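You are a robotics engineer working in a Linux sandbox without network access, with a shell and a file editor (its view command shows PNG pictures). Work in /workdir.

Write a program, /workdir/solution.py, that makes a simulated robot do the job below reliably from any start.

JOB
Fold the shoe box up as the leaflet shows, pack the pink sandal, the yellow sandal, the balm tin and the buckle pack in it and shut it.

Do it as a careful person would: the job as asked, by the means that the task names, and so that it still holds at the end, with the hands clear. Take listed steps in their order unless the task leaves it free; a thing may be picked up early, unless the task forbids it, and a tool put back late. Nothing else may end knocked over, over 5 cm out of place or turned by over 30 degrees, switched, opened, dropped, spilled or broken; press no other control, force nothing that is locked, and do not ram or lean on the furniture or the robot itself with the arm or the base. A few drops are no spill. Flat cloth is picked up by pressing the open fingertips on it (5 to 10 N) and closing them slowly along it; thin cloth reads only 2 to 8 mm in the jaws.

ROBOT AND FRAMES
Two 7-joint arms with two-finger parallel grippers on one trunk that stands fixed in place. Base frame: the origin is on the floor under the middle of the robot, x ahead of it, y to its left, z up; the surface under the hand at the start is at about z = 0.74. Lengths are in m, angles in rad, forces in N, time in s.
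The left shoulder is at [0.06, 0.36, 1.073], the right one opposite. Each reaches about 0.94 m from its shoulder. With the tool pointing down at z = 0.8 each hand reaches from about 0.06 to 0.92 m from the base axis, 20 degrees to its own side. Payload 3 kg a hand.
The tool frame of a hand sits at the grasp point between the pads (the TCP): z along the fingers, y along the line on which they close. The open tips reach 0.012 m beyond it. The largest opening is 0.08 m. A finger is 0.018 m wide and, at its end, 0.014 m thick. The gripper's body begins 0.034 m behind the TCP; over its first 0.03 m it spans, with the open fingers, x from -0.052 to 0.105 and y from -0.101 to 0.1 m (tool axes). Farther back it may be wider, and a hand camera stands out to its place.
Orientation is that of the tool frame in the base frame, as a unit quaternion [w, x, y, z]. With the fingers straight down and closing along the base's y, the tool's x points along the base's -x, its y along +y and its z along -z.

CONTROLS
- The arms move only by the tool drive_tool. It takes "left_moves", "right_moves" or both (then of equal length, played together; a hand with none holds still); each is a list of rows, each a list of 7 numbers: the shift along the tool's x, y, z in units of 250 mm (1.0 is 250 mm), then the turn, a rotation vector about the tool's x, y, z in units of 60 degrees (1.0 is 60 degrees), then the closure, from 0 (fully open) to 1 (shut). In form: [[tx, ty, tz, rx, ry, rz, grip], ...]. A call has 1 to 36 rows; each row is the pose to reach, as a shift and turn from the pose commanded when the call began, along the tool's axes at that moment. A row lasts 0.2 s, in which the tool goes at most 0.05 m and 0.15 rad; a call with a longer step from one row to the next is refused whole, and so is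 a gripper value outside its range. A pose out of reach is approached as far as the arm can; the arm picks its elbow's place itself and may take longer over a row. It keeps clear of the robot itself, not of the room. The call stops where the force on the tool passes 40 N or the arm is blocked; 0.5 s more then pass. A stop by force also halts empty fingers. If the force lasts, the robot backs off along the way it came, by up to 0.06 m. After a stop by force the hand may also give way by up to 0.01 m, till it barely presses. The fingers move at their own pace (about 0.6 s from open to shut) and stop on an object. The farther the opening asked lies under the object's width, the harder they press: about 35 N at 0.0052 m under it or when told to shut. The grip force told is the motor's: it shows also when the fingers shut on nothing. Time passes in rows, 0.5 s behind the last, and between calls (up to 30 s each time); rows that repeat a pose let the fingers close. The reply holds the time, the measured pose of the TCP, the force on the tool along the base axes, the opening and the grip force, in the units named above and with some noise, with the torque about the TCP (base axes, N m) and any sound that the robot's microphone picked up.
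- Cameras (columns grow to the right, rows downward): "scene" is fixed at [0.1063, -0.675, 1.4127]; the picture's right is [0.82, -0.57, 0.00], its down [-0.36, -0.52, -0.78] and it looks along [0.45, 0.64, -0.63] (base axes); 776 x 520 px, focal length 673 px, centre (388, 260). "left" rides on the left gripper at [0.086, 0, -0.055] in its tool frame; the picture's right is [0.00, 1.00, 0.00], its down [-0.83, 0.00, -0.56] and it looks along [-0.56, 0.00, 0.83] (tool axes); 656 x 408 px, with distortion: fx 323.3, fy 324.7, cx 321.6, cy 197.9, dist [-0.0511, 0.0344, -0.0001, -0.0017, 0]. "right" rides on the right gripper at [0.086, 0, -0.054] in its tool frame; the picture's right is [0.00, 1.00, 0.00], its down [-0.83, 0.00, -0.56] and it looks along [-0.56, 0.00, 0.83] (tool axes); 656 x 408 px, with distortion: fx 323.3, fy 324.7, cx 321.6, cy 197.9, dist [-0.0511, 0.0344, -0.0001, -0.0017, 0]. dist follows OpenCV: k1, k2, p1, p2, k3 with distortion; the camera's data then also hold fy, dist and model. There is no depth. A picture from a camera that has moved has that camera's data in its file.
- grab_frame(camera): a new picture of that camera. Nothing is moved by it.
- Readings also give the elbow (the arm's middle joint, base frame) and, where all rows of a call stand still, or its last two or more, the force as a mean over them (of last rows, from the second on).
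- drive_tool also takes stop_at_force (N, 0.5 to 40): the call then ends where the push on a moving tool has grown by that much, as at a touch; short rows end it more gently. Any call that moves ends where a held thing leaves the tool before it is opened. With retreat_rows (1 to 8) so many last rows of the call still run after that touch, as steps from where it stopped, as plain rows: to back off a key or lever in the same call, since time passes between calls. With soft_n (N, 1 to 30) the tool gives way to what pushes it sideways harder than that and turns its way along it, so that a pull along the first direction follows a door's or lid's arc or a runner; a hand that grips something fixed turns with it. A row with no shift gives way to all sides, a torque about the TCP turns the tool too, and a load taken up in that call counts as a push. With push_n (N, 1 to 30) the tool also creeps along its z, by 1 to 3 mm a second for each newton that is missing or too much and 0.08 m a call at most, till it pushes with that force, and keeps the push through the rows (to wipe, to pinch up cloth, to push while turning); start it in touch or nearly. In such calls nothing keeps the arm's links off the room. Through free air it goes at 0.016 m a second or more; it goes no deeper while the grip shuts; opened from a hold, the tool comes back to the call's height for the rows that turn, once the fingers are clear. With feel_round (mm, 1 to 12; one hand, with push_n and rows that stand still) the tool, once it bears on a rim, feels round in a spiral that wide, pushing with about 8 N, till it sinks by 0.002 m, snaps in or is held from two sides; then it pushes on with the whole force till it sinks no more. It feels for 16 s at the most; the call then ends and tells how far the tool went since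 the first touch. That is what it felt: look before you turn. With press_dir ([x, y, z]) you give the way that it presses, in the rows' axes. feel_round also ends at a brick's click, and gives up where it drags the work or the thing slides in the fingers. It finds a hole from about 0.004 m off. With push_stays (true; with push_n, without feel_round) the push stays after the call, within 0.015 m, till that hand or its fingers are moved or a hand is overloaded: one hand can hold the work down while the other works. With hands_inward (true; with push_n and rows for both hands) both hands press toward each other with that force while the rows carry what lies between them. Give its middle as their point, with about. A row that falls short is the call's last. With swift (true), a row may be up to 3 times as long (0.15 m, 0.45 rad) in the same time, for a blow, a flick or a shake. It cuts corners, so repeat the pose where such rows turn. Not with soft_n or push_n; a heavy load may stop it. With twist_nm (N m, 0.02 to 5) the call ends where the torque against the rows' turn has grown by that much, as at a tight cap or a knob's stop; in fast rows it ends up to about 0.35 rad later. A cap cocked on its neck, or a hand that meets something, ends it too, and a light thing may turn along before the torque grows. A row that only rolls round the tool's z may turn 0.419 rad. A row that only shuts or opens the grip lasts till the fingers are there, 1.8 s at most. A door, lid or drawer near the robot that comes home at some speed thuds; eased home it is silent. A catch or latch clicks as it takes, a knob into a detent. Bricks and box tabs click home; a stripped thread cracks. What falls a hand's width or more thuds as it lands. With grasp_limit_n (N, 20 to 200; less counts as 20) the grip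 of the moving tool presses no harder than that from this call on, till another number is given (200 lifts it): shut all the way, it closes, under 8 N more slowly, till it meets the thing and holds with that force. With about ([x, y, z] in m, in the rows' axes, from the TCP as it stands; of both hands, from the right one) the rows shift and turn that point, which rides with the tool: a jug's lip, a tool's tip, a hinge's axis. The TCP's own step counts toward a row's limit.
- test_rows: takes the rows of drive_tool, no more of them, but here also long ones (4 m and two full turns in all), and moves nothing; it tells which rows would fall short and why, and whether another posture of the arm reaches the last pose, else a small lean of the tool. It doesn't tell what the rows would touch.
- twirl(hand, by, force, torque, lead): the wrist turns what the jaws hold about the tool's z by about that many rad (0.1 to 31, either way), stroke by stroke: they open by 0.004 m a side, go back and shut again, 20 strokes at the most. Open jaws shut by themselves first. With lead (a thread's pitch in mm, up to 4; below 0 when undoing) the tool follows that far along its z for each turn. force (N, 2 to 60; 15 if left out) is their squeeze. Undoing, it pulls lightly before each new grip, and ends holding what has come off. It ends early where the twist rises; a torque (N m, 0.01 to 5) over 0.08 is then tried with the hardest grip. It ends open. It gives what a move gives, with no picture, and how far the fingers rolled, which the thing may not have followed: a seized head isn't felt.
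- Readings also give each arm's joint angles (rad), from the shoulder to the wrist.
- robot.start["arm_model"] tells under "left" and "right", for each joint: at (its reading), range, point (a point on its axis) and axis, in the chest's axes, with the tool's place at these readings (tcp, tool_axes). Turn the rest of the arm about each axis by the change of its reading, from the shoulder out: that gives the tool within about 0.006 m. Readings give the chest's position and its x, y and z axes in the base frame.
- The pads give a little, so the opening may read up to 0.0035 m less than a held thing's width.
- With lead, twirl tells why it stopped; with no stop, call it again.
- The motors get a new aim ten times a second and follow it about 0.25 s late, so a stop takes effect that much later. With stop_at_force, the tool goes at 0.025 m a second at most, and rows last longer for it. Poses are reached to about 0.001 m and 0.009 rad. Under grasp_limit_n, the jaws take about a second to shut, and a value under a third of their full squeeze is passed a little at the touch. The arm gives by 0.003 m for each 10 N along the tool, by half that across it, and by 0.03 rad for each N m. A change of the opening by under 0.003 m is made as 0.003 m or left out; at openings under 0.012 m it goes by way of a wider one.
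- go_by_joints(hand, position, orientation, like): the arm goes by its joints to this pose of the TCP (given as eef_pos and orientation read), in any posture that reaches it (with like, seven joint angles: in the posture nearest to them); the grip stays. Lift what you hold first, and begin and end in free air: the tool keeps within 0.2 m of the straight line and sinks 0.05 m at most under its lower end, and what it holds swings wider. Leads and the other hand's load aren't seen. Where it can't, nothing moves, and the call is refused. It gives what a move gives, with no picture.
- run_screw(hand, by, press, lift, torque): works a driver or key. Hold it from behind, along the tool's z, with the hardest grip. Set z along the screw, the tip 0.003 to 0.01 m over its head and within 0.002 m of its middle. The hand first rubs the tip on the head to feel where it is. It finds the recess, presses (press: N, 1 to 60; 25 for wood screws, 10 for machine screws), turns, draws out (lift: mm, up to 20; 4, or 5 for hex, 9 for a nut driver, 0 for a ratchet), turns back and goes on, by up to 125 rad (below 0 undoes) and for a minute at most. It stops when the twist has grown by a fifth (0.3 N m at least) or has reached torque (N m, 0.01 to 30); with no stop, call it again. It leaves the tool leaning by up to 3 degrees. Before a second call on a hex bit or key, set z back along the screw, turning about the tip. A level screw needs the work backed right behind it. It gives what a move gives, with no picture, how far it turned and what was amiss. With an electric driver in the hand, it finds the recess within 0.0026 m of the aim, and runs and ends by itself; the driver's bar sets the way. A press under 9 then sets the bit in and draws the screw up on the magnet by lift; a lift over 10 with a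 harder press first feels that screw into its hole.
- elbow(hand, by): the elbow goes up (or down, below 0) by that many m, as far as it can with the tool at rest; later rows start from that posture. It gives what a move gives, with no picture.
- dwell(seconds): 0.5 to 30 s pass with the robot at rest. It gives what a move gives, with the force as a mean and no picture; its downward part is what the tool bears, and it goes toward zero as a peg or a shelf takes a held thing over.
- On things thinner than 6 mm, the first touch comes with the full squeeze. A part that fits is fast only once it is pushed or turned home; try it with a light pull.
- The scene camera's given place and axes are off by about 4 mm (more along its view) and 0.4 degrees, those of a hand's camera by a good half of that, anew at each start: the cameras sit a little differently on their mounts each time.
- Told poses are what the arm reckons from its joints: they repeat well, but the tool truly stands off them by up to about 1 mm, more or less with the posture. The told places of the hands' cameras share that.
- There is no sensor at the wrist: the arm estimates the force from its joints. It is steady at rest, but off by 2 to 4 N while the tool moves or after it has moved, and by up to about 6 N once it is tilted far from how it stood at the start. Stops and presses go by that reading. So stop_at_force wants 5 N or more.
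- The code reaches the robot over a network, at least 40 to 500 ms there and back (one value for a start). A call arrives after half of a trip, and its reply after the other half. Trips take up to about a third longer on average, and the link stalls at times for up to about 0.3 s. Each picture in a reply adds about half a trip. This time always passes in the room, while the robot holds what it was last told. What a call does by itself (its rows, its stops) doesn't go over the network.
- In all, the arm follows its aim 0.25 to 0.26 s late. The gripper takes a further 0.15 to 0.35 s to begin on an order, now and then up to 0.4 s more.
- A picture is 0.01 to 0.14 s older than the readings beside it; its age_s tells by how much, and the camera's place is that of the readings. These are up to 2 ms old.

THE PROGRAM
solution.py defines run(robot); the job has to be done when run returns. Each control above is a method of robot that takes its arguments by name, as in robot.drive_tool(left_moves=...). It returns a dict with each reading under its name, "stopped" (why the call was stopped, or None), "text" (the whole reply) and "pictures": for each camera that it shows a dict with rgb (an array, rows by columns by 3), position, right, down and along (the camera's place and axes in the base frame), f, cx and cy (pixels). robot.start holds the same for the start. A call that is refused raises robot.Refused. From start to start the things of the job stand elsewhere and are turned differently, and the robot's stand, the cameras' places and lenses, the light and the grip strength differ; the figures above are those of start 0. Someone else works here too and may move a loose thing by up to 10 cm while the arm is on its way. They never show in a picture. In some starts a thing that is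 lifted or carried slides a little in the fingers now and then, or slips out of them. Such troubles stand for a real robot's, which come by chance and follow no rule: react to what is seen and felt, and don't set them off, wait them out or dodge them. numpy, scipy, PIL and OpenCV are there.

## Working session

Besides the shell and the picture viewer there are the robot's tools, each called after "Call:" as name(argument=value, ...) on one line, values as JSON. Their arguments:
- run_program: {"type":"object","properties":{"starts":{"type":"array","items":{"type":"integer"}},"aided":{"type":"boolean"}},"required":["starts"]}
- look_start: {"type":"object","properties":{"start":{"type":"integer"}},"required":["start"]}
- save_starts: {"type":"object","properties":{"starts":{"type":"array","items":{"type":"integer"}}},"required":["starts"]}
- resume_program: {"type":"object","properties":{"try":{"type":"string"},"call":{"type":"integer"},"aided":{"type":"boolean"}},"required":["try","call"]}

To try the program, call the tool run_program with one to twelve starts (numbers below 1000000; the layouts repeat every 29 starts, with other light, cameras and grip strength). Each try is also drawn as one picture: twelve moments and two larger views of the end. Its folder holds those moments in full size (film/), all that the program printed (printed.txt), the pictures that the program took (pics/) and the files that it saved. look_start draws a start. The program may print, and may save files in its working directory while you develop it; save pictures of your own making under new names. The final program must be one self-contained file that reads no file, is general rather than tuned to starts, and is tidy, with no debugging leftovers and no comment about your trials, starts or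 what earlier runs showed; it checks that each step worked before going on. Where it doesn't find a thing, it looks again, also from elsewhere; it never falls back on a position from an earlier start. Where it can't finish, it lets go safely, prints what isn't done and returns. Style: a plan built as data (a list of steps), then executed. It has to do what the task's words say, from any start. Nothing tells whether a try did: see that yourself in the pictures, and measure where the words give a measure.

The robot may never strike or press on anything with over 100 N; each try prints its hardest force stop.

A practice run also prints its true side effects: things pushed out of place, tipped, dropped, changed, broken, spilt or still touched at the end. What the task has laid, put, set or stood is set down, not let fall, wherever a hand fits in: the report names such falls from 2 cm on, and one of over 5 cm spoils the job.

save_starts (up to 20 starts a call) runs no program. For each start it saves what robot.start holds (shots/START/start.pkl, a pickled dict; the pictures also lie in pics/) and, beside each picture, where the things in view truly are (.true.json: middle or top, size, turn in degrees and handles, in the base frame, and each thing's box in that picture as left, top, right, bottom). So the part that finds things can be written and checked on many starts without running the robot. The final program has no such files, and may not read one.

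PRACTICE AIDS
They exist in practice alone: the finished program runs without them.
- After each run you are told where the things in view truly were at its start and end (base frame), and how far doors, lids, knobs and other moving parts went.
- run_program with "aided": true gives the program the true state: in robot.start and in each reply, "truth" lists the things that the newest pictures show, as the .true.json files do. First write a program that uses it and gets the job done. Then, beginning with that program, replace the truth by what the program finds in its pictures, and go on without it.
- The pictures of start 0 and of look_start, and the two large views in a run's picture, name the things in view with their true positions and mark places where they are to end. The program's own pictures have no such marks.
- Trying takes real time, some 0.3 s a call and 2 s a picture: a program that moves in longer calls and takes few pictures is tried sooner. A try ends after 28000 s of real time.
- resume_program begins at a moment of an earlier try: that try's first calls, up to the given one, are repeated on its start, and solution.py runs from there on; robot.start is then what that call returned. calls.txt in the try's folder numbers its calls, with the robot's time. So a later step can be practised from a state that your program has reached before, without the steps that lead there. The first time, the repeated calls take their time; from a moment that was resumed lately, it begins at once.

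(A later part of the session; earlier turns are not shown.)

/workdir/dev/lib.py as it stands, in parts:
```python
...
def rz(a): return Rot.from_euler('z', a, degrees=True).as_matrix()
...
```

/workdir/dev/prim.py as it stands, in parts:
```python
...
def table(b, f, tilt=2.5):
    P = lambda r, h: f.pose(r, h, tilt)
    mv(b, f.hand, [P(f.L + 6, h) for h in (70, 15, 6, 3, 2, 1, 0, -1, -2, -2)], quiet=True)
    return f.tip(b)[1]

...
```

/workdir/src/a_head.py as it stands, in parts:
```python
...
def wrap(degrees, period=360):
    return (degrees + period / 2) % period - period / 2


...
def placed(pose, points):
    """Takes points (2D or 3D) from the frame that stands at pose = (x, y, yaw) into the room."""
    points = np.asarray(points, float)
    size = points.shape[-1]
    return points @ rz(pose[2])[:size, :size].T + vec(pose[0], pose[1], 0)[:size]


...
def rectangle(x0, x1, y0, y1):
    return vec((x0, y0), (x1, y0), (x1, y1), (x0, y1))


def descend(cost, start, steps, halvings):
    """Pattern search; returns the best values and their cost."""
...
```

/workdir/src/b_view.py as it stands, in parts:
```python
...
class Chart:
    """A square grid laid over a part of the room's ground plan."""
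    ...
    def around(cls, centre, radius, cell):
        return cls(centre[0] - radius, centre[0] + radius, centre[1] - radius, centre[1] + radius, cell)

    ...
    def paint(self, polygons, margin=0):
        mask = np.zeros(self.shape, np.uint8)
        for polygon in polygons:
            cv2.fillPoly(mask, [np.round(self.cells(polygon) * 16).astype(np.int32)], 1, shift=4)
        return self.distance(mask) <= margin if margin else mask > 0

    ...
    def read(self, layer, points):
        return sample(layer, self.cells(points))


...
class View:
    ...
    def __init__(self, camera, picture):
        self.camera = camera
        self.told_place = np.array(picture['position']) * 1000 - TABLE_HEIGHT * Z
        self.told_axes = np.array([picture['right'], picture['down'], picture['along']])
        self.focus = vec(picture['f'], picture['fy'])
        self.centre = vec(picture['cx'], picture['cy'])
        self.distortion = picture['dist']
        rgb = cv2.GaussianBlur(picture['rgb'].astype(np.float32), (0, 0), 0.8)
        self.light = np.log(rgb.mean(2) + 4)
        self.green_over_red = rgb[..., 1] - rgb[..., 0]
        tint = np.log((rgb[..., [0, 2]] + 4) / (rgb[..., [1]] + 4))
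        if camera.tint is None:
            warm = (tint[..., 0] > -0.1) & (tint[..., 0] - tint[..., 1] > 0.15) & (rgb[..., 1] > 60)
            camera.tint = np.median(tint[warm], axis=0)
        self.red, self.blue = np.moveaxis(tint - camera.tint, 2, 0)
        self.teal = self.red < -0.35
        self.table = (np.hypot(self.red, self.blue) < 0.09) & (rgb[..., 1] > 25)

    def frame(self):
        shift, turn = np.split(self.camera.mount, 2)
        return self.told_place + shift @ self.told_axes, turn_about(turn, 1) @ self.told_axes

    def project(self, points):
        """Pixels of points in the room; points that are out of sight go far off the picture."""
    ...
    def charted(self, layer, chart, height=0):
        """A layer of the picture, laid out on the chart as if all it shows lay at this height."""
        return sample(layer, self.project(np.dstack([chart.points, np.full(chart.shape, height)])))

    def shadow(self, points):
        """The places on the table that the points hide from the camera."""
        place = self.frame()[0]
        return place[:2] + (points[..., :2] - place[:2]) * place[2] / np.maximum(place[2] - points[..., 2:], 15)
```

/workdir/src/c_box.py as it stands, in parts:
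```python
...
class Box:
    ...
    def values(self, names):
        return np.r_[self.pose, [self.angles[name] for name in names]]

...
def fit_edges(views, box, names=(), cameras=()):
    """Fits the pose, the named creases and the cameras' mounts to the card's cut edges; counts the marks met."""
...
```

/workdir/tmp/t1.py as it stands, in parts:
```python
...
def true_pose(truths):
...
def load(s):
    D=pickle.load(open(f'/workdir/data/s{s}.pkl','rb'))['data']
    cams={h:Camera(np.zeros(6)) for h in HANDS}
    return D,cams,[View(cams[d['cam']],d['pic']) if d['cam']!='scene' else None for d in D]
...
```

View /workdir/tmp/a.png

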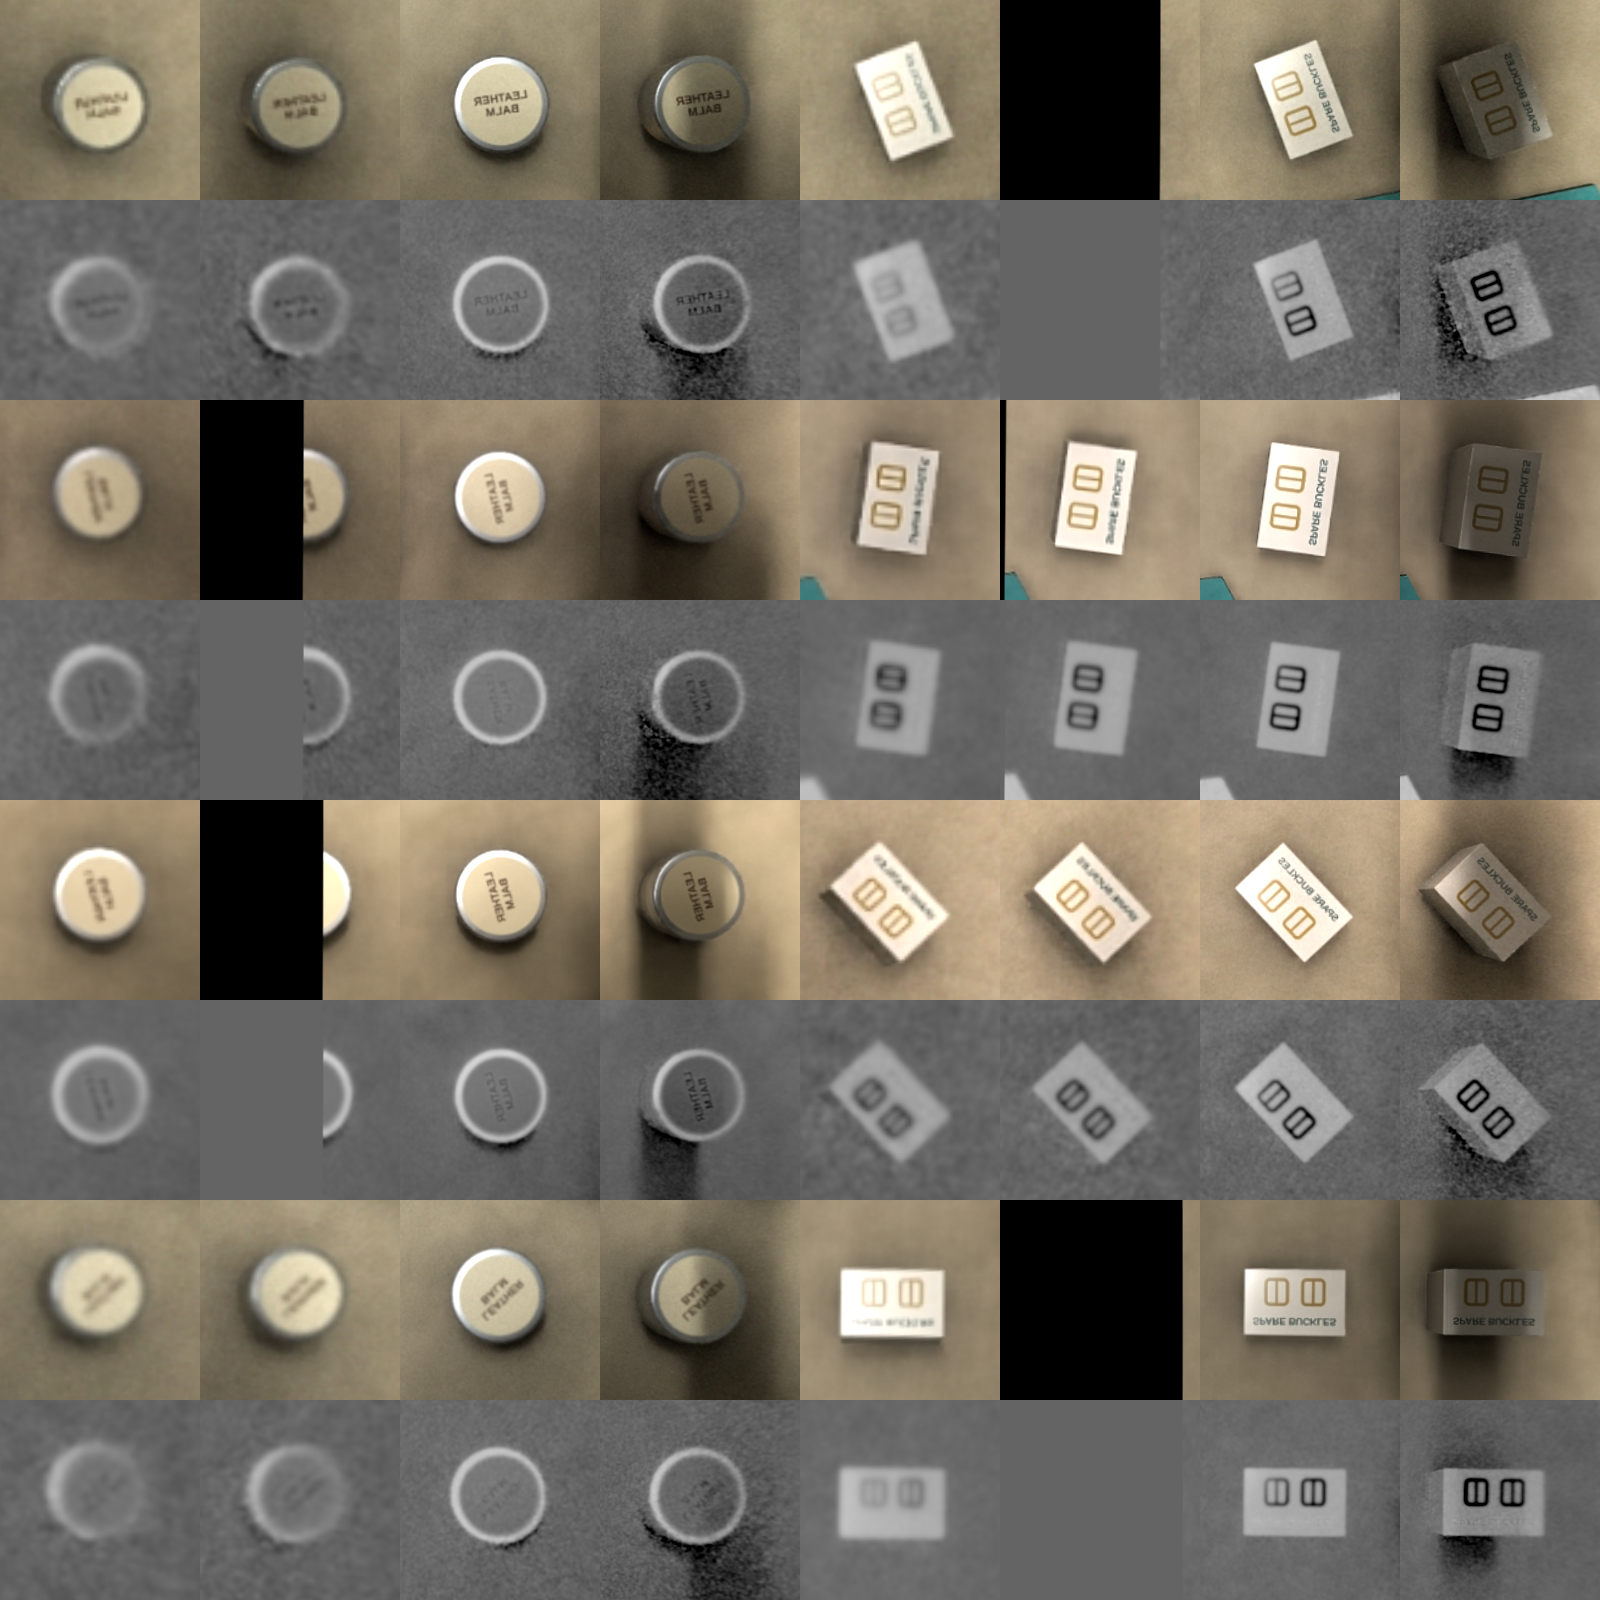

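```bash
cd /workdir; python3 - <<'E'
s=open('src/b_view.py').read()
s=s.replace('''    def shadow(self, points):
        """The places on the table that the points hide from the camera."""
        place = self.frame()[0]
        return place[:2] + (points[..., :2] - place[:2]) * place[2] / np.maximum(place[2] - points[..., 2:], 15)
''','''    def shadow(self, points, height=0):
        """The places at this height that lie in line with the points and the camera."""
        place = self.frame()[0]
        stretch = (place[2] - height) / np.maximum(place[2] - points[..., 2:], 15)
        return place[:2] + (points[..., :2] - place[:2]) * stretch
''')
s=s.replace('''        self.red, self.blue = np.moveaxis(tint - camera.tint, 2, 0)
        self.teal = self.red < -0.35
        self.table = (np.hypot(self.red, self.blue) < 0.09) & (rgb[..., 1] > 25)
''','''        red, blue = np.moveaxis(tint - camera.tint, 2, 0)
        self.teal = red < -0.35
        self.table = (np.hypot(red, blue) < 0.09) & (rgb[..., 1] > 25)
        self.colours = {
            'pink': np.clip(np.minimum(red / 0.25, blue / 0.15), 0, 1),
            'yellow': np.clip((-blue - 0.2 - 1.5 * np.maximum(red, 0)) / 0.3, 0, 1),
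            'white': np.clip(blue / 0.16, -0.5, 1) * (red > -0.17) * (red < 0.2) * (rgb[..., 1] > 20),
        }
''')
open('src/b_view.py','w').write(s)
E
cat > src/d_things.py <<'E'


# ---------------------------------------------------------------------------------------------------- the things

@dataclass
class Shape:
    """How a thing looks, in its own frame: x along it, z up from the table."""
    colour: str
    size: tuple         # length, width, height
    level: float        # the height at which most of its colour lies
    turns: int          # how many headings a search has to try
    patches: list       # polygons in space, each with its strength in the colour

    def footprint(self, pose):
        return placed(pose, rectangle(-0.5, 0.5, -0.5, 0.5) * self.size[:2])


def ribbon(points, across, strength=1.0):
    return [(vec(a, b, b + across, a + across), strength) for a, b in zip(points, points[1:])]


def sandal_shape(colour):
    half_turn = np.linspace(0, 180, 8)
    middle_strap = [vec(-7, -3 + 17.5 * cos(a), 8 + 25 * sin(a)) for a in half_turn]
    toe_strap = [vec(22, -1 + 21 * cos(a), 8 + 19 * sin(a)) for a in half_turn]
    patches = ribbon(middle_strap, 15 * X) + ribbon(toe_strap, 18 * X)
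    for radius in (15, 17.5):
        heel = [vec(-43 - radius * sin(a), -3 + radius * cos(a), 28) for a in half_turn]
        patches += ribbon([heel[0] + 20 * X, *heel, heel[-1] + 20 * X], 11 * Z)
    for y in (13, -19):
        patches += ribbon([vec(-35, y, 8), vec(-35, y, 28)], 12 * X)
    sole = [(-61, -3), (-55, 9), (-42, 15), (-8, 14), (24, 22), (42, 20), (55, 11), (61, -1),
            (55, -13), (42, -21), (22, -24), (-8, -21), (-42, -21), (-55, -15), (-61, -3)]
    rim = ribbon([vec(x, y, 4) for x, y in sole], 4 * Z, 0.5)
    return Shape(colour, (122, 48, 39), 25, 24, rim + patches)


def tin_shape():
    discs = [(vec(*[(radius * cos(a), radius * sin(a), 21) for a in range(0, 360, 15)]), strength)
             for radius, strength in ((23.5, 1.0), (20, 0.0))]
    return Shape('white', (48, 48, 21), 21, 1, discs)


def pack_shape():
    faces = [(rectangle(-25.5, 25.5, -16.5, 16.5), 1.0), (rectangle(-14.5, -3.5, 0, 12), 0.2), (rectangle(3.5, 14.5, 0, 12), 0.2)]
    return Shape('white', (52, 34, 22), 22, 24, [(np.c_[corners, [22] * 4], strength) for corners, strength in faces])


SHAPES = {'pink sandal': sandal_shape('pink'), 'yellow sandal': sandal_shape('yellow'),
          'balm tin': tin_shape(), 'buckle pack': pack_shape()}


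def drawn(shape, pose, chart, view=None):
    """The shape's colour on a chart at its level, as the view would show it or as seen from straight above."""
    image = np.zeros(chart.shape, np.float32)
    corners = placed(pose, np.vstack([polygon for polygon, _ in shape.patches]))
    cells = np.round(chart.cells(view.shadow(corners, shape.level) if view else corners) * 16).astype(np.int32)
    for polygon, strength in shape.patches:
        cv2.fillConvexPoly(image, cells[:len(polygon)], strength, shift=4)
        cells = cells[len(polygon):]
    return cv2.GaussianBlur(image, (0, 0), 1.5 / chart.cell)


def match(shape, view, pose):
    """Refines a thing's pose in a view; also gives the likeness, at most 1."""
    chart = Chart.around(pose, shape.size[0] * 0.5 + 35, 0.8)
    layer = cv2.GaussianBlur(view.charted(view.colours[shape.colour], chart, shape.level), (0, 0), 1)
    window = chart.paint([shape.footprint(pose)], 9 if shape.colour == 'white' else 30)
    seen = layer[window] - layer[window].mean()

    def unlikeness(values):
        expected = drawn(shape, values, chart, view)[window]
        expected -= expected.mean()
        return -(seen @ expected) / np.sqrt((seen @ seen + 0.002 * seen.size) * (expected @ expected) + 1e-9)

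    pose, lowest = descend(unlikeness, pose, (3, 3, 6 * (shape.turns > 1)), 4)
    return pose, -lowest


def spot(shape, view, chart):
    """The likeliest pose of a thing within the chart, and its likeness."""
    layer = cv2.GaussianBlur(view.charted(view.colours[shape.colour], chart, shape.level), (0, 0), 1 / chart.cell)
    patch = Chart.around((0, 0), shape.size[0] * 0.55 + 6, chart.cell)
    area = patch.shape[0] * patch.shape[1]
    half = patch.cells((0, 0))
    mean, square = (cv2.matchTemplate(image, np.ones(patch.shape, np.float32), cv2.TM_CCORR) for image in (layer, layer ** 2))
    spread = np.sqrt(np.maximum(square - mean ** 2 / area, 0) + 0.002 * area)
    guesses = []
    for yaw in np.arange(shape.turns) * 360 / shape.turns:
        template = drawn(shape, (0, 0, yaw), patch)
        template -= template.mean()
        _, likeness, _, cell = cv2.minMaxLoc(cv2.matchTemplate(layer, template / np.linalg.norm(template), cv2.TM_CCORR) / spread)
        guesses.append((likeness, (*(chart.corner + (cell + half) * chart.cell), yaw)))
    return max((match(shape, view, pose) for _, pose in sorted(guesses)[-4:]), key=lambda found: found[1])
E
cat > tmp/t4.py <<'E'
exec(open('/workdir/tmp/t1.py').read().split("if __name__")[0]); exec(open('/workdir/src/d_things.py').read())
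for s in [int(a) for a in sys.argv[1:]]:
    D,cams,V=load(s); T={t['name']:t for d in D for t in d['truth']}; tp=true_pose([d['truth'] for d in D])
    views=[V[i] for i in (0,1,3,4,5,6)]; fit_edges(views,fit_edges(views,Box(tp))[0],cameras=list(cams.values()))
    for n,idx in (('pink sandal',(0,1,3,4,7,9)),('yellow sandal',(0,1,3,4,8,10)),('balm tin',(0,1,3,4,11,13)),('buckle pack',(0,1,3,4,12,14))):
        o=''; t=time.time(); tt=np.r_[np.array(T[n]['centre'][:2])*1000,T[n]['yaw']]
        for i in idx:
            p,l=spot(SHAPES[n],V[i],Chart(150,1000,-700,650,2)); e=p-tt; e[2]=wrap(e[2],360 if 'sandal' in n else 180 if 'pack' in n else 1e-9)
            e[:2]=e[:2]@rz(tt[2])[:2,:2]
            o+=f' | {l:.2f} '+(f'{e[0]:4.1f} {e[1]:4.1f} {e[2]:4.1f}' if np.hypot(*e[:2])<20 else ' ------------ ')
        print(s,n[:4],o,round((time.time()-t)/6,1))
E
python3 tmp/t4.py 0 5 8 21
```

```text
0 pink  | 0.92 -0.3  2.2  0.8 | 0.41  ------------  | 0.33  ------------  | 0.23  ------------  | 0.92  0.9  1.8  0.0 | 0.85  3.1  2.6  3.0 0.2
0 yell  | 0.39  1.9 -1.4 176.0 | 0.87 -1.4  1.6  0.5 | 0.02  ------------  | 0.86 -1.4  1.6  0.5 | 0.93  0.1  1.7  0.5 | 0.86 -1.4  2.5  1.2 0.2
0 balm  | 0.72  1.0 -0.1  0.0 | 0.32  ------------  | 0.80  0.2 -0.1  0.0 | 0.30  ------------  | 0.88 -0.1 -0.5  0.0 | 0.81 -0.2 -0.6  0.0 0.1
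0 buck  | 0.64  ------------  | 0.94 -0.9  0.0  0.8 | 0.62  ------------  | 0.69  ------------  | 0.88 -0.9  0.0  0.0 | 0.74 -1.1  0.5  0.8 0.1
5 pink  | 0.91  2.6  1.9 -0.2 | 0.44  ------------  | 0.30  ------------  | 0.20  ------------  | 0.91  1.5  1.1 -1.0 | 0.87  1.0 -0.1 -2.5 0.2
5 yell  | 0.02  ------------  | 0.90 -1.5  1.4 -0.5 | 0.00  ------------  | 0.00  ------------  | 0.92  0.8  0.5 -2.0 | 0.92  1.1  0.7 -2.0 0.2
5 balm  | 0.76 -0.6 -0.4 -0.0 | 0.45  ------------  | 0.59 -0.1 -1.0 -0.0 | 0.41  ------------  | 0.92  0.4 -1.4 -0.0 | 0.82  0.1 -1.8 -0.0 0.0
5 buck  | 0.68  ------------  | 0.82  1.3 -0.8 -0.5 | 0.65  ------------  | 0.85  0.6 -0.7 -0.5 | 0.87  0.2 -0.6 -0.5 | 0.71 -0.1 -0.1  0.2 0.2
8 pink  | 0.87  1.1 -1.4 -2.5 | 0.47  ------------  | 0.86  0.8 -1.8 -2.5 | 0.37  ------------  | 0.91  1.1 -0.4 -1.8 | 0.84  1.6 -1.6 -3.2 0.3
8 yell  | 0.00  ------------  | 0.91  2.4  0.4  0.5 | 0.00  ------------  | 0.00  ------------  | 0.93  1.3  1.0  1.2 | 0.89  0.5  1.6  2.0 0.2
8 balm  | 0.87 -0.4 -0.3 -0.0 | 0.40  ------------  | 0.50 -0.3 -0.2 -0.0 | 0.43  ------------  | 0.86 -0.3 -0.4 -0.0 | 0.82 -0.3 -0.2 -0.0 0.0
8 buck  | 0.74  ------------  | 0.88  1.3 -0.8 -1.2 | 0.70  ------------  | 0.85  1.4 -0.9  0.2 | 0.89  0.5 -1.1 -0.5 | 0.78  1.9 -1.5  0.2 0.1
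21 pink  | 0.91  1.6  1.8 -1.0 | 0.24  ------------  | 0.41  ------------  | 0.26  ------------  | 0.92  1.5  2.2 -1.8 | 0.84  1.9  0.9 -4.0 0.2
21 yell  | 0.04  ------------  | 0.89  2.4  1.5 -2.5 | 0.06  ------------  | 0.90  1.7  1.0 -2.5 | 0.92  3.0  2.8 -1.0 | 0.90  3.5  0.1 -3.2 0.2
21 balm  | 0.68 -1.3 -1.5 -0.0 | 0.31  ------------  | 0.75 -0.7 -1.0 -0.0 | 0.30  ------------  | 0.90 -0.7 -0.5 -0.0 | 0.81 -1.0 -0.7 -0.0 0.0
21 buck  | 0.69  ------------  | 0.94 -0.7  1.6 -0.2 | 0.63  ------------  | 0.65  ------------  | 0.89 -0.7  1.6  0.5 | 0.78 -0.2  2.0 -0.2 0.1
```

```bash
cd /workdir; cat > tmp/t5.py <<'E'
exec(open('/workdir/tmp/t1.py').read().split("if __name__")[0]); exec(open('/workdir/src/d_things.py').read())
ims=[]
for s,i in ((0,0),(0,4),(8,0),(8,3),(21,0),(5,3)):
    D,cams,V=load(s); v=V[i]; p,l=spot(SHAPES['buckle pack'],v,Chart(150,1000,-700,650,2))
    im=np.dstack([np.clip(100+150*v.colours['white'],0,255),np.clip(100+150*v.colours['white'],0,255)*0+100+100*v.table,100+155*v.teal]).astype('u1').copy()
    cv2.polylines(im,[v.project(np.c_[SHAPES['buckle pack'].footprint(p),[22]*4]).astype('i4')],True,(255,255,255),2); ims.append(im)
cv2.imwrite('tmp/a.png',np.vstack([np.hstack(ims[:3]),np.hstack(ims[3:])]))
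E
python3 tmp/t5.py
```

```text
(no output)
```

View /workdir/tmp/a.png

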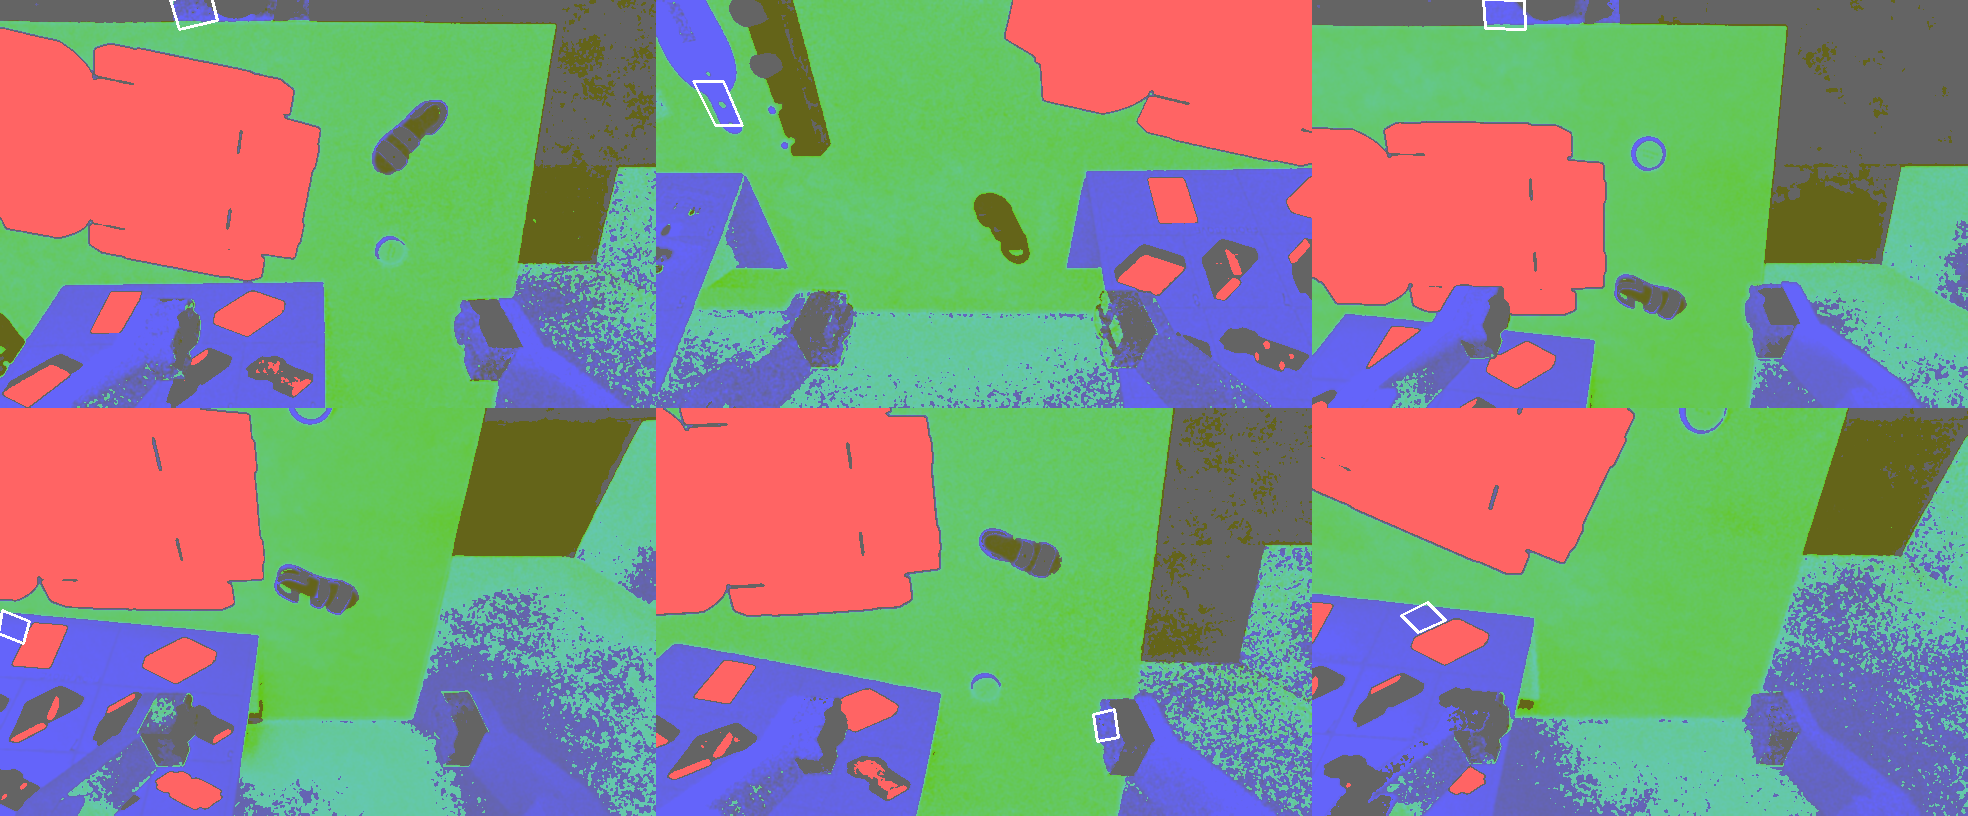

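```bash
cd /workdir; ls runs/036_start16 runs/035_start16; grep -n "97\|-35" dev/e*.py | head; for r in 035 036; do echo == $r; cat runs/${r}_start16/printed.txt | cut -c1-200; done; cat dev/e13.py
```

```text
runs/035_start16:
calls.txt
film
film.png
log.txt
pics
printed.txt
shots.pkl
solution.py

runs/036_start16:
calls.txt
film
film.png
log.txt
pics
printed.txt
shots.pkl
solution.py
dev/e10.py:2:    b = Bot(robot); b.frame(522, 97, 5)
dev/e15.py:5:        hold(b, 'right', 0, -297, rx(14) @ RH); b.go(left=(A(s * 100, -190, 110), LH), quiet=True); b.snap('left', False); b.fix()
dev/e15.py:6:        f = Fold('left', LH, (s, 0), 102, -197, 42)
dev/e7.py:3:    R = ry(-10) @ LH; pt = A(0, -35, 12)
== 035
  d9 [103.5   0.3] F[ 0. 19.  4.] lifted [82.7 56.9] [-1.4  7.4  0.4]
4   [left] box [ 1. -0.  1.] yaw -175.0 tilt 0 iw=14.1 wt=15.8 fw=19.6 lbe=88.9 rbe=86.9 rfe=84.1 lfe=82.2 ls=81
6   [left] box [ 1. -0.  1.] yaw -175.0 tilt 0 iw=-1.2 lbe=88.9 fw=2.9 rbe=86.9 rfe=84.1 lfe=82.2 ls=81
7 raise l [ -0.   59.2 130.1] e[-0.  -0.1 -0.1] F[ 2.5  4.4 -1.5] g79.9 | r z16.5 F[-3.3 -7.3 22.9]
8   [left] box [0. 0. 1.] yaw -175.0 tilt 0 iw=6.8 wt=9.3 lbe=88.9 rbe=86.9 ls=81 lfe=87.7 rfe=88.1
13   [left] box [-1.  1.  2.] yaw -175.0 tilt 0 iw=1.4 wt=3.1 fw=37.7 lbe=88.9 rbe=86.9
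14 up l [ -0.4 117.2 106.7] e[-0.4  0.2  0.2] F[-1.3  3.6  0.6] g40.3 | r z15.7 F[-11.   -5.9  25.3]
15   [left] box [0. 0. 2.] yaw -175.0 tilt 0 iw=4.2 wt=6.7 fw=85.5 lbe=88.9 rbe=86.9
16 50 l [  0.1  79.8 100.9] e[0.1 1.4 1.5] F[-1.8  6.3  3.2] g39.9 | r z15.7 F[-10.7  -6.1  25. ]
17   [left] box [0. 0. 6.] yaw -175.0 tilt 3 iw=12.8 wt=31.8 fw=92.6 bw=3 lbe=88.9 rbe=86.8 ls=80.8
19 90 l [ 0.8 66.7 72.2] e[0.8 2.  3.4] F[-1.6  8.7  7.3] g39.3 | r z15.7 F[-10.4  -6.3  24.8]
20   [left] box [0. 0. 1.] yaw -175.0 tilt 0 iw=29.1 wt=51.3 fw=92.7 ls=81.4 lbe=88.8 rbe=86.8
22 110 l [ 0.8 67.1 66. ] e[0.8 1.7 9.1] F[-5.8 10.5 22. ] g38.9 | r z15.7 F[-9.5 -6.  23.9]
23   [left] box [0. 0. 1.] yaw -175.0 tilt 0 wt=45.8 iw=45.3 fw=92.4 ls=82.3 lbe=88.8 rbe=86.8
== 036
2 side l z15.6 F[-6.2  3.7 24.6] | r [66.2  0.1 55. ] e[2.2 0.1 0.8] F[ 6.1 -1.1  0.2] g79.9
3   [right] box [0. 0. 2.] yaw -176.0 tilt 0 ls=92 lbe=88.9 lfe=82.3 rfe=84.2 rbe=86.9 rs=83.5
5   [right] box [0. 0. 2.] yaw -176.0 tilt 0 ls=90.5 lbe=88.9 lfe=82.3 rfe=84.2 rs=83.5 rbe=86.9
6 side l z15.6 F[-5.   4.6 25.6] | r [-65.4   0.1  54.3] e[-1.5  0.1  0.1] F[-6.7 -0.8  0.3] g79.9
7   [right] box [ 2. -0.  2.] yaw -175.0 tilt 0 rs=92 rbe=86.9 rfe=84.2 lfe=82.3 lbe=88.9 ls=90.5
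9   [right] box [ 2. -0.  2.] yaw -175.0 tilt 0 rs=92 rbe=86.9 rfe=84.2 lfe=82.3 ls=90.5 lbe=88.9
16   [left] box [3. 2. 1.] yaw -175.0 tilt 0 rbe=86.9 lbe=88.9 rs=91.9 ls=90.5 rfe=84.1 lfe=82.2
  d8 [102.7   0.9] F[ 0. 16.  2.] lifted [76.2 63.2] [-1.   1.2 -3.7]
19   [left] box [-0. -1.  1.] yaw -175.0 tilt 0 rbe=86.9 lbe=88.9 lfe=82.2 rfe=84.1 rs=91 ls=90.5
21   [left] box [-0. -1.  1.] yaw -175.0 tilt 0 rbe=86.9 lbe=88.9 lfe=82.2 rfe=84.1 rs=91 ls=90.5
22 raise l [  0.2  58.6 131.5] e[ 0.2 -0.8  1.3] F[ 1.3  1.7 -0.3] g79.9 | r z16.2 F[-4.5 -5.2 25.1]
27   [left] box [-1.  1.  2.] yaw -175.0 tilt 0 iw=0.6 wt=0.5 lbe=88.9 rbe=86.9
28 up l [  0.7 116.7 108.1] e[ 0.7 -0.3  1.6] F[-0.8  1.5 -0.8] g40.6 | r z15.8 F[-8.6 -4.9 23.1]
29   [left] box [1. 1. 2.] yaw -175.0 tilt 0 wt=0.5 iw=0.6 lfe=82.2 rfe=84.1
30 50 l [  0.4  77.9 100.4] e[ 0.4 -0.5  1. ] F[ 0.1  0.4 -1.1] g40.6 | r z15.8 F[-9.  -5.1 23.8]
31   [left] box [1. 1. 2.] yaw -175.0 tilt 0 rfe=84.1 lfe=82.2 wt=0.5 iw=0.6 lbe=88.9
33 90 l [ 0.9 64.7 69.9] e[ 0.9 -0.   1.1] F[-0.9  1.  -0.4] g40.6 | r z15.8 F[-9.1 -5.7 23.9]
34   [left] box [1. 1. 2.] yaw -175.0 tilt 0 lfe=82.2 rfe=84.1 wt=0.5 iw=0.6 ls=90.5
36 110 l [ 0.4 64.5 58.3] e[ 0.4 -0.8  1.4] F[0.2 1.1 0.6] g40.6 | r z15.8 F[-8.8 -5.4 23.6]
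37   [left] box [1. 1. 2.] yaw -175.0 tilt 0 rfe=84.1 lfe=82.2 wt=0.5 iw=0.6 rs=91 ls=90.5
39 130 l [ 0.8 69.2 47.5] e[ 0.8 -0.7  1.5] F[-0.7  1.2  1.4] g40.6 | r z15.8 F[-9.2 -5.5 24.4]
40   [left] box [1. 1. 2.] yaw -175.0 tilt 0 wt=0.5 lfe=82.2 rfe=84.1 iw=0.6 ls=90.5 rs=91
def angle(b, name): return b.T['shoe box ' + name]['now']
def table(b, f, tilt):
    P = lambda r, h: f.pose(r, h, tilt)
    mv(b, f.hand, [P(f.L + 8, h) for h in (70, 15, 6, 3, 2, 1, 0, -1, -2, -2)], quiet=True)
    z0 = f.tip(b)[1]; print('table', tilt, round(z0, 2), b.force(f.hand).round(0))
    mv(b, f.hand, [P(f.L + 8, 8)], quiet=True)
    return z0
def trial(b, f, name, z0, tilt, h0, h1, d, to=11, more=2):
    L = f.L
    P = lambda r, h: f.pose(r, h + z0, tilt)
    mv(b, f.hand, [P(L + 4, h) for h in (6, 3, 1.5, h0)] + [P(L + r, h0 + (h1 - h0) * np.clip(-r / d * 1.3, 0, 1)) for r in np.arange(3, -d - .1, -1)], quiet=True)
    t = f't{tilt} h{h0},{h1} d{d}: {(f.tip(b) - [L, z0]).round(1)} F{A(b.force(f.hand) @ f.e, b.force(f.hand)[2]).round(0)}'
    mv(b, f.hand, [P(L * cd(a) - d - more * min(1, a / 8), L * sd(a)) for a in np.array([.3, .65, 1]) * to], quiet=True)
    t += f' > {(f.tip(b) - [L, z0]).round(1)} F{A(b.force(f.hand) @ f.e, b.force(f.hand)[2]).round(0)}'
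    b.snap(f.hand, False); t += f' {angle(b, name):.1f}'
    b.r.dwell(seconds=1); b.snap(f.hand, False); print(t, f'{angle(b, name):.1f}')
    mv(b, f.hand, [P(L * cd(to) - d / 2, L * sd(to)), P(L + 7, L * sd(to))], quiet=True)
    b.snap(f.hand, False); b.fix()


def run(robot):
    b = Bot(robot); b.here()
    b.go(left=(A(0, 220, 150), DOWN), right=(A(0, -120, 150), DOWN, 0), quiet=True)
    f = Fold('left', DOWN, (0, 1), 81.5, 0, 105)
    for tilt in (3, 2.3, 5):
        hold(b, 'right', 0, -62, rx(20) @ DOWN, g=0, n=22); b.snap('left', False); b.fix()
        z0 = table(b, f, tilt)
        for h0, h1, d in ((.5, -1, 4), (.5, -1, 8), (.5, -2, 6), (.5, -3, 8)):
            trial(b, f, 'front wall', z0, tilt, h0, h1, d, to=20, more=0)
        rise(b, 'left', 60)
```

```bash
cd /workdir; for r in 033 034 036; do echo == $r; sed -n '/^def run/,$p' runs/${r}_start16/solution.py | head -24; [ $r != 036 ] && cut -c1-170 runs/${r}_start16/printed.txt; done
```

```text
== 033
def run(robot):
    b = Bot(robot); b.here()
    b.go(left=(A(60, 200, 200), LH, 80), right=(A(0, -200, 200), RH, 70), quiet=True)
    hold(b, 'right', 0, -46, rx(14) @ RH)
    b.snap('left', False)
    for s in (-1, 1):
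        b.fix(); f = Fold('left', LH, (s, 0), 106.5, 52, 49.7)
        lift(b, f); b.fix()
        mv(b, 'left', [f.pose(57, 8), f.pose(55, 3), f.pose(52, 1.5), f.pose(48, 1.2)] + arc(f, 9, 60, 7, squeeze=6), quiet=True)
        mv(b, 'left', [f.pose(45, 36), f.pose(50, 70)], quiet=True); b.snap('left', False)
    hold(b, 'right', 0, -195, rx(8) @ RH); b.snap('left')
    for s in (1, -1):
        b.fix(); f = Fold('left', LH, (s, 0), 106.5, 0, 49.7)
        mv(b, 'left', [f.pose(52, 70), f.pose(52, 11)] + arc(f, 24, 166, 11, squeeze=0), tag='over')
        b.r.dwell(seconds=10); b.snap('left')
        mv(b, 'left', arc(f, 166, 75, 11, squeeze=0, da=15) + [f.pose(20, 70)], quiet=True)
        b.snap('left')
    b.fix()
    for su in (-1, 1): ear(b, 'left', LH, su, 1, 48, 150, 8)
    b.snap('left')
    rise(b, 'right'); b.go(left=(A(0, 170, 100), LH), right=(A(0, -195, 100), RH, 80), quiet=True)
    hold(b, 'left', 0, 165, rx(-8) @ LH); b.snap('right', False); b.fix()
    for su in (-1, 1): ear(b, 'right', RH, su, -1, 44, 150, 8)
    rise(b, 'left'); b.go(left=(A(0, 220, 120), LH), right=(A(0, -120, 120), RH, 0), quiet=True)
  d7 [46.5  0.5] F9,1 d11 [44.6  0.5] F13,2 d12 [43.7  0.6] F15,3 lifted [36.6 20.4] [-12.6   4.6  -1.4]
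11   [left] box [7. 0. 1.] yaw -176.0 tilt 0 rs=5.7
  d7 [44.8  0.6] F8,-1 d11 [42.5  0.6] F10,-1 d14 [41.1  1.9] F14,-1 lifted [34.1 23.4] [12.9  5.1  0.2]
20   [left] box [-7.  0.  1.] yaw -175.0 tilt 0 ls=8.2 rs=24.1
27   [left] box [1. 1. 2.] yaw -175.0 tilt 0 ls=25.7
28 over l [35.5  0.  39.6] e[ 5.5  0.  13.2] F[ 4.   7.4 21.2] g79.9 | r z15.9 F[-5.8 -4.2 24.4]
29   [left] box [-1.  0.  1.] yaw -175.0 tilt 0 ls=152.4 lbe=-44.3 lfe=-43.9
31   [left] box [-1.  0.  2.] yaw -175.0 tilt 0 ls=89.9 lbe=-20.1 lfe=-19.8
32 over l [-34.2  -0.5  37.8] e[-4.2 -0.5 11.4] F[-14.4   7.2  28.5] g80.2 | r z15.8 F[-3.9 -2.5 25.9]
33   [left] box [ 3. -0.  1.] yaw -175.0 tilt 0 rs=156.1 rbe=-58.1 rfe=-57.7 ls=89.9
35   [left] box [ 3. -0.  2.] yaw -175.0 tilt 0 rs=92 rbe=-28.4 rfe=-28.1 lbe=-20.1
   ! stopped in row 15 (right hand): the force on the tool passed its limit at 40 N (the readings are from after the stop); the commanded pose is now the measured one
40   [left] box [  2. -41.   2.] yaw -177.0 tilt 0 l=0.8 bw=-1.1 lbe=-20 lfe=-19.8 rbe=-28.3
   ! stopped in row 6 (right hand): the force on the tool passed its limit at 40 N (the readings are from after the stop); the commanded pose is now the measured one
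   ! stopped in row 4 (right hand): the force on the tool passed its limit at 40 N (the readings are from after the stop); the commanded pose is now the measured one
   ! stopped in row 7 (right hand): the force on the tool passed its limit at 40 N (the readings are from after the stop); the commanded pose is now the measured one
57   [left] box [49. 21.  1.] yaw -177.0 tilt 0 rs=91.8 rfe=-10.1 rbe=-35 ls=89.4 lbe=-20
  d4 [103.2   0.6] F8,0 d6 [103.    0.4] F10,2 lifted [83.4 57.4] [ 0.8  1.5 -1.4]
62   [left] box [ 1. -0.  1.] yaw -177.0 tilt 0 rs=92.3 lfe=-19.8 rbe=-35 ls=89.4 lbe=-20 rfe=-12.8
63 raise l [ 14.6  58.9 130.7] e[-0.4 -0.5  0.5] F[-0.   1.7 -2.8] g79.9 | r z27.0 F[-2.1 -3.6 24. ]
68   [left] box [1. 1. 2.] yaw -177.0 tilt 0 iw=0.7 wt=1 lbe=-20 fw=0.8 rbe=-35
69 up l [  0.  117.1 107. ] e[0.  0.1 0.5] F[0.1 2.3 0.8] g41.3 | r z15.8 F[-6.  -6.5 24.1]
70   [left] box [0. 0. 2.] yaw -177.0 tilt 0 fw=0.8 wt=1 iw=0.7 rfe=-12.8 lfe=-19.8
71 50 l [ -0.3  77.9 100.2] e[-0.3 -0.4  0.8] F[-1.   3.5 -2.2] g41.3 | r z15.8 F[-6.4 -6.8 24.7]
72   [left] box [0. 0. 2.] yaw -177.0 tilt 0 fw=0.8 wt=1 iw=0.7 rfe=-12.8 lfe=-19.8
73 90 l [-0.  64.5 69.7] e[-0.  -0.2  0.9] F[1.1 1.5 0.7] g41.3 | r z15.8 F[-6.3 -6.6 24.5]
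74   [left] box [0. 0. 2.] yaw -177.0 tilt 0 fw=0.8 wt=1 iw=0.7 rfe=-12.8 rs=90.9
75 110 l [-0.1 65.2 56.9] e[-0.1 -0.2  0. ] F[ 1.3 -0.2  0.4] g41.3 | r z15.8 F[-6.1 -6.6 24.3]
76   [left] box [0. 0. 2.] yaw -177.0 tilt 0 fw=0.8 wt=1 iw=0.7 rfe=-12.8 lfe=-19.8
== 034
def run(robot):
    b = Bot(robot); b.snap('left', False); b.fix()
    for su in (-1, 1): ear(b, 'left', LH, su, 1, 46, 135, 5, a0=-35); b.snap('left')
    rise(b, 'right'); b.go(left=(A(0, 170, 100), LH), right=(A(0, -195, 100), RH, 80), quiet=True)
    hold(b, 'left', 0, 165, rx(-8) @ LH); b.snap('right', False); b.fix()
    for su in (-1, 1): ear(b, 'right', RH, su, -1, 42, 150, 8, a0=-35); b.snap('right')
    rise(b, 'left'); b.go(left=(A(0, 220, 120), DOWN), right=(A(0, -120, 120), DOWN, 0), quiet=True)
    hold(b, 'right', 0, -62, rx(20) @ DOWN, g=0); b.go(left=(A(0, 170, 110), DOWN), quiet=True); b.snap('left'); b.fix()
    f = Fold('left', DOWN, (0, 1), 81.5, 0, 105)
    lift(b, f, n=9, to=32, d=4, more=0); b.fix()
    mv(b, 'left', [f.pose(112, 30), f.pose(112, 8), f.pose(110, 3), f.pose(107, 1.5), f.pose(105, 1.2), f.pose(103, 1.2)] + arc(f, 5, 88, 8, squeeze=3, tilt=lambda a: np.clip(a * .5 - 2, 3, 33), da=3.5), tag='raise')
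    b.snap('left')
    mv(b, 'left', [f.pose(40, 85, 33), f.pose(75, 65, 25), f.pose(100, 65, 20), f.pose(110, 120, 3, 38)], quiet=True)
    b.snap('left'); b.snap('scene', False)
    b.save()
3   [left] box [0. 0. 2.] yaw -175.0 tilt 0 rfe=144.7 rs=90.2
5   [left] box [0. 0. 2.] yaw -175.0 tilt 0 rfe=84.2 lbe=-20
7   [left] box [0. 0. 2.] yaw -175.0 tilt 0 lfe=141.5 ls=87.8 rfe=84.2
9   [left] box [0. 0. 2.] yaw -175.0 tilt 0 lfe=82.3 rfe=84.2
17   [right] box [0. 0. 1.] yaw -175.0 tilt 0 rbe=148 rs=83.6 lfe=82.3 rfe=84.2 ls=85.9
19   [right] box [0. 0. 2.] yaw -175.0 tilt 0 rbe=86.9 lfe=82.3 rfe=84.2 rs=83.5
21   [right] box [0. 0. 2.] yaw -175.0 tilt 0 lbe=150.6 ls=81.4 lfe=82.3 rfe=84.2 rbe=86.9
23   [right] box [0. 0. 2.] yaw -175.0 tilt 0 lbe=88.9 lfe=82.3 rfe=84.2 rbe=86.9 ls=81
30   [left] box [1. 3. 1.] yaw -175.0 tilt 0 lbe=88.9 rbe=86.9 ls=81 rs=83.5 rfe=84.1 lfe=82.2
  d4 [103.9   0.9] F11,3 lifted [84.5 56.7] [-0.3  0.8 -0.9]
34   [left] box [0. 1. 1.] yaw -175.0 tilt 0 lbe=88.9 rbe=86.9 rfe=84.1 lfe=82.2 ls=81 rs=83.5
35 raise l [  0.   58.6 131.3] e[ 0.  -0.8  1.1] F[ 1.6  2.8 -0.7] g79.9 | r z16.2 F[-2.2 -5.2 24.1]
36   [left] box [ 1. -0.  1.] yaw -175.0 tilt 0 lbe=88.9 rbe=86.9 ls=81 rs=83.5 rfe=84.1 lfe=82.2
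38   [left] box [1. 1. 1.] yaw -175.0 tilt 0 lbe=88.9 rbe=86.9 ls=81 rs=83.5 rfe=84.1
== 036
def run(robot):
    b = Bot(robot); b.snap('right', False); b.fix()
    for s in (1, -1):
        f = Fold('right', RH, (s, 0), 106.5, 0, 49.7)
        mv(b, 'right', [f.pose(22, 70), f.pose(22, 38)] + arc(f, 75, 97, 11, squeeze=0, da=4), tag='side'); b.snap('right')
        b.r.dwell(seconds=2)
        mv(b, 'right', arc(f, 97, 75, 11, squeeze=0) + [f.pose(22, 70)], quiet=True); b.snap('right')
    rise(b, 'left'); b.go(left=(A(0, 220, 120), DOWN), right=(A(0, -120, 120), DOWN, 0), quiet=True)
    hold(b, 'right', 0, -62, rx(20) @ DOWN, g=0); b.go(left=(A(0, 170, 110), DOWN), quiet=True); b.snap('left'); b.fix()
    f = Fold('left', DOWN, (0, 1), 81.5, 0, 105)
    lift2(b, f, to=36, d=8, more=0); b.fix()
    mv(b, 'left', [f.pose(112, 30), f.pose(112, 8), f.pose(110, 3), f.pose(107, 1.5), f.pose(105, 1.2), f.pose(103, 1.2)] + arc(f, 5, 88, 8, squeeze=3, tilt=lambda a: np.clip(a * .5 - 2, 3, 33), da=3.5), tag='raise')
    mv(b, 'left', [f.pose(40, 85, 33), f.pose(75, 65, 25), f.pose(100, 65, 20), f.pose(110, 120, 3, 38)], quiet=True)
    hold(b, 'right', 0, -195, rx(8) @ RH); b.snap('left'); b.fix()
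    g = 40
    def up(a):
        r, z = f.face(105, a)
        return A(0, 81.5 + r + 14 + g / 2, z - 12 + 12), DOWN, g
    s = up(30)
    mv(b, 'left', [(s[0] + A(0, 5, 50), DOWN, g), (s[0] + A(0, 5, 0), DOWN, g)] + [up(a) for a in np.arange(30, 91, 5)], tag='up'); b.snap('left')
    for phis in ((10, 20, 30, 40, 50), (60, 70, 80, 90), (100, 110), (120, 130)):
        mv(b, 'left', [roll_pose(p, g) for p in phis], step=5, tag=f'{phis[-1]}'); b.snap('left'); b.snap('scene', False)
    b.save()
```

```bash
cd /workdir; grep -h -m3 -i "heard" runs/045_start16/log.txt runs/059_start16/log.txt | head; grep -h -B1 -A3 -m1 "stopped" runs/033_start16/log.txt | cut -c1-300; head -12 runs/060_start0/calls.txt | cut -c1-150; python3 -c "
import pickle; d=pickle.load(open('shots/0/start.pkl','rb')); print(list(d))"
```

```text
heard: click, click
stops so far: 1, the hardest at 40 N
stopped in row 15 (right hand): the force on the tool passed its limit at 40 N (the readings are from after the stop); the commanded pose is now the measured one
--- 37 
clock: 96.7
left_eef_pos: [0.4929, 0.203, 0.8323]
1 2.9 s drive_tool
2 3.1 s grab_frame
3 3.4 s grab_frame
4 3.8 s grab_frame
5 5.2 s drive_tool
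6 5.4 s grab_frame
7 5.7 s grab_frame
8 9.5 s drive_tool
9 9.7 s grab_frame
10 10.0 s grab_frame
11 13.6 s drive_tool
12 16.8 s drive_tool
['stopped', 'text', 'clock', 'left_eef_pos', 'left_orientation', 'left_force', 'left_moment', 'left_finger_gap', 'left_gripper_force', 'left_joint angles', 'left_elbow', 'right_eef_pos', 'right_orientation', 'right_force', 'right_moment', 'right_finger_gap', 'right_gripper_force', 'right_joint angles', 'right_elbow', 'chest position', 'chest axes', 'pictures', 'arm_model']
```

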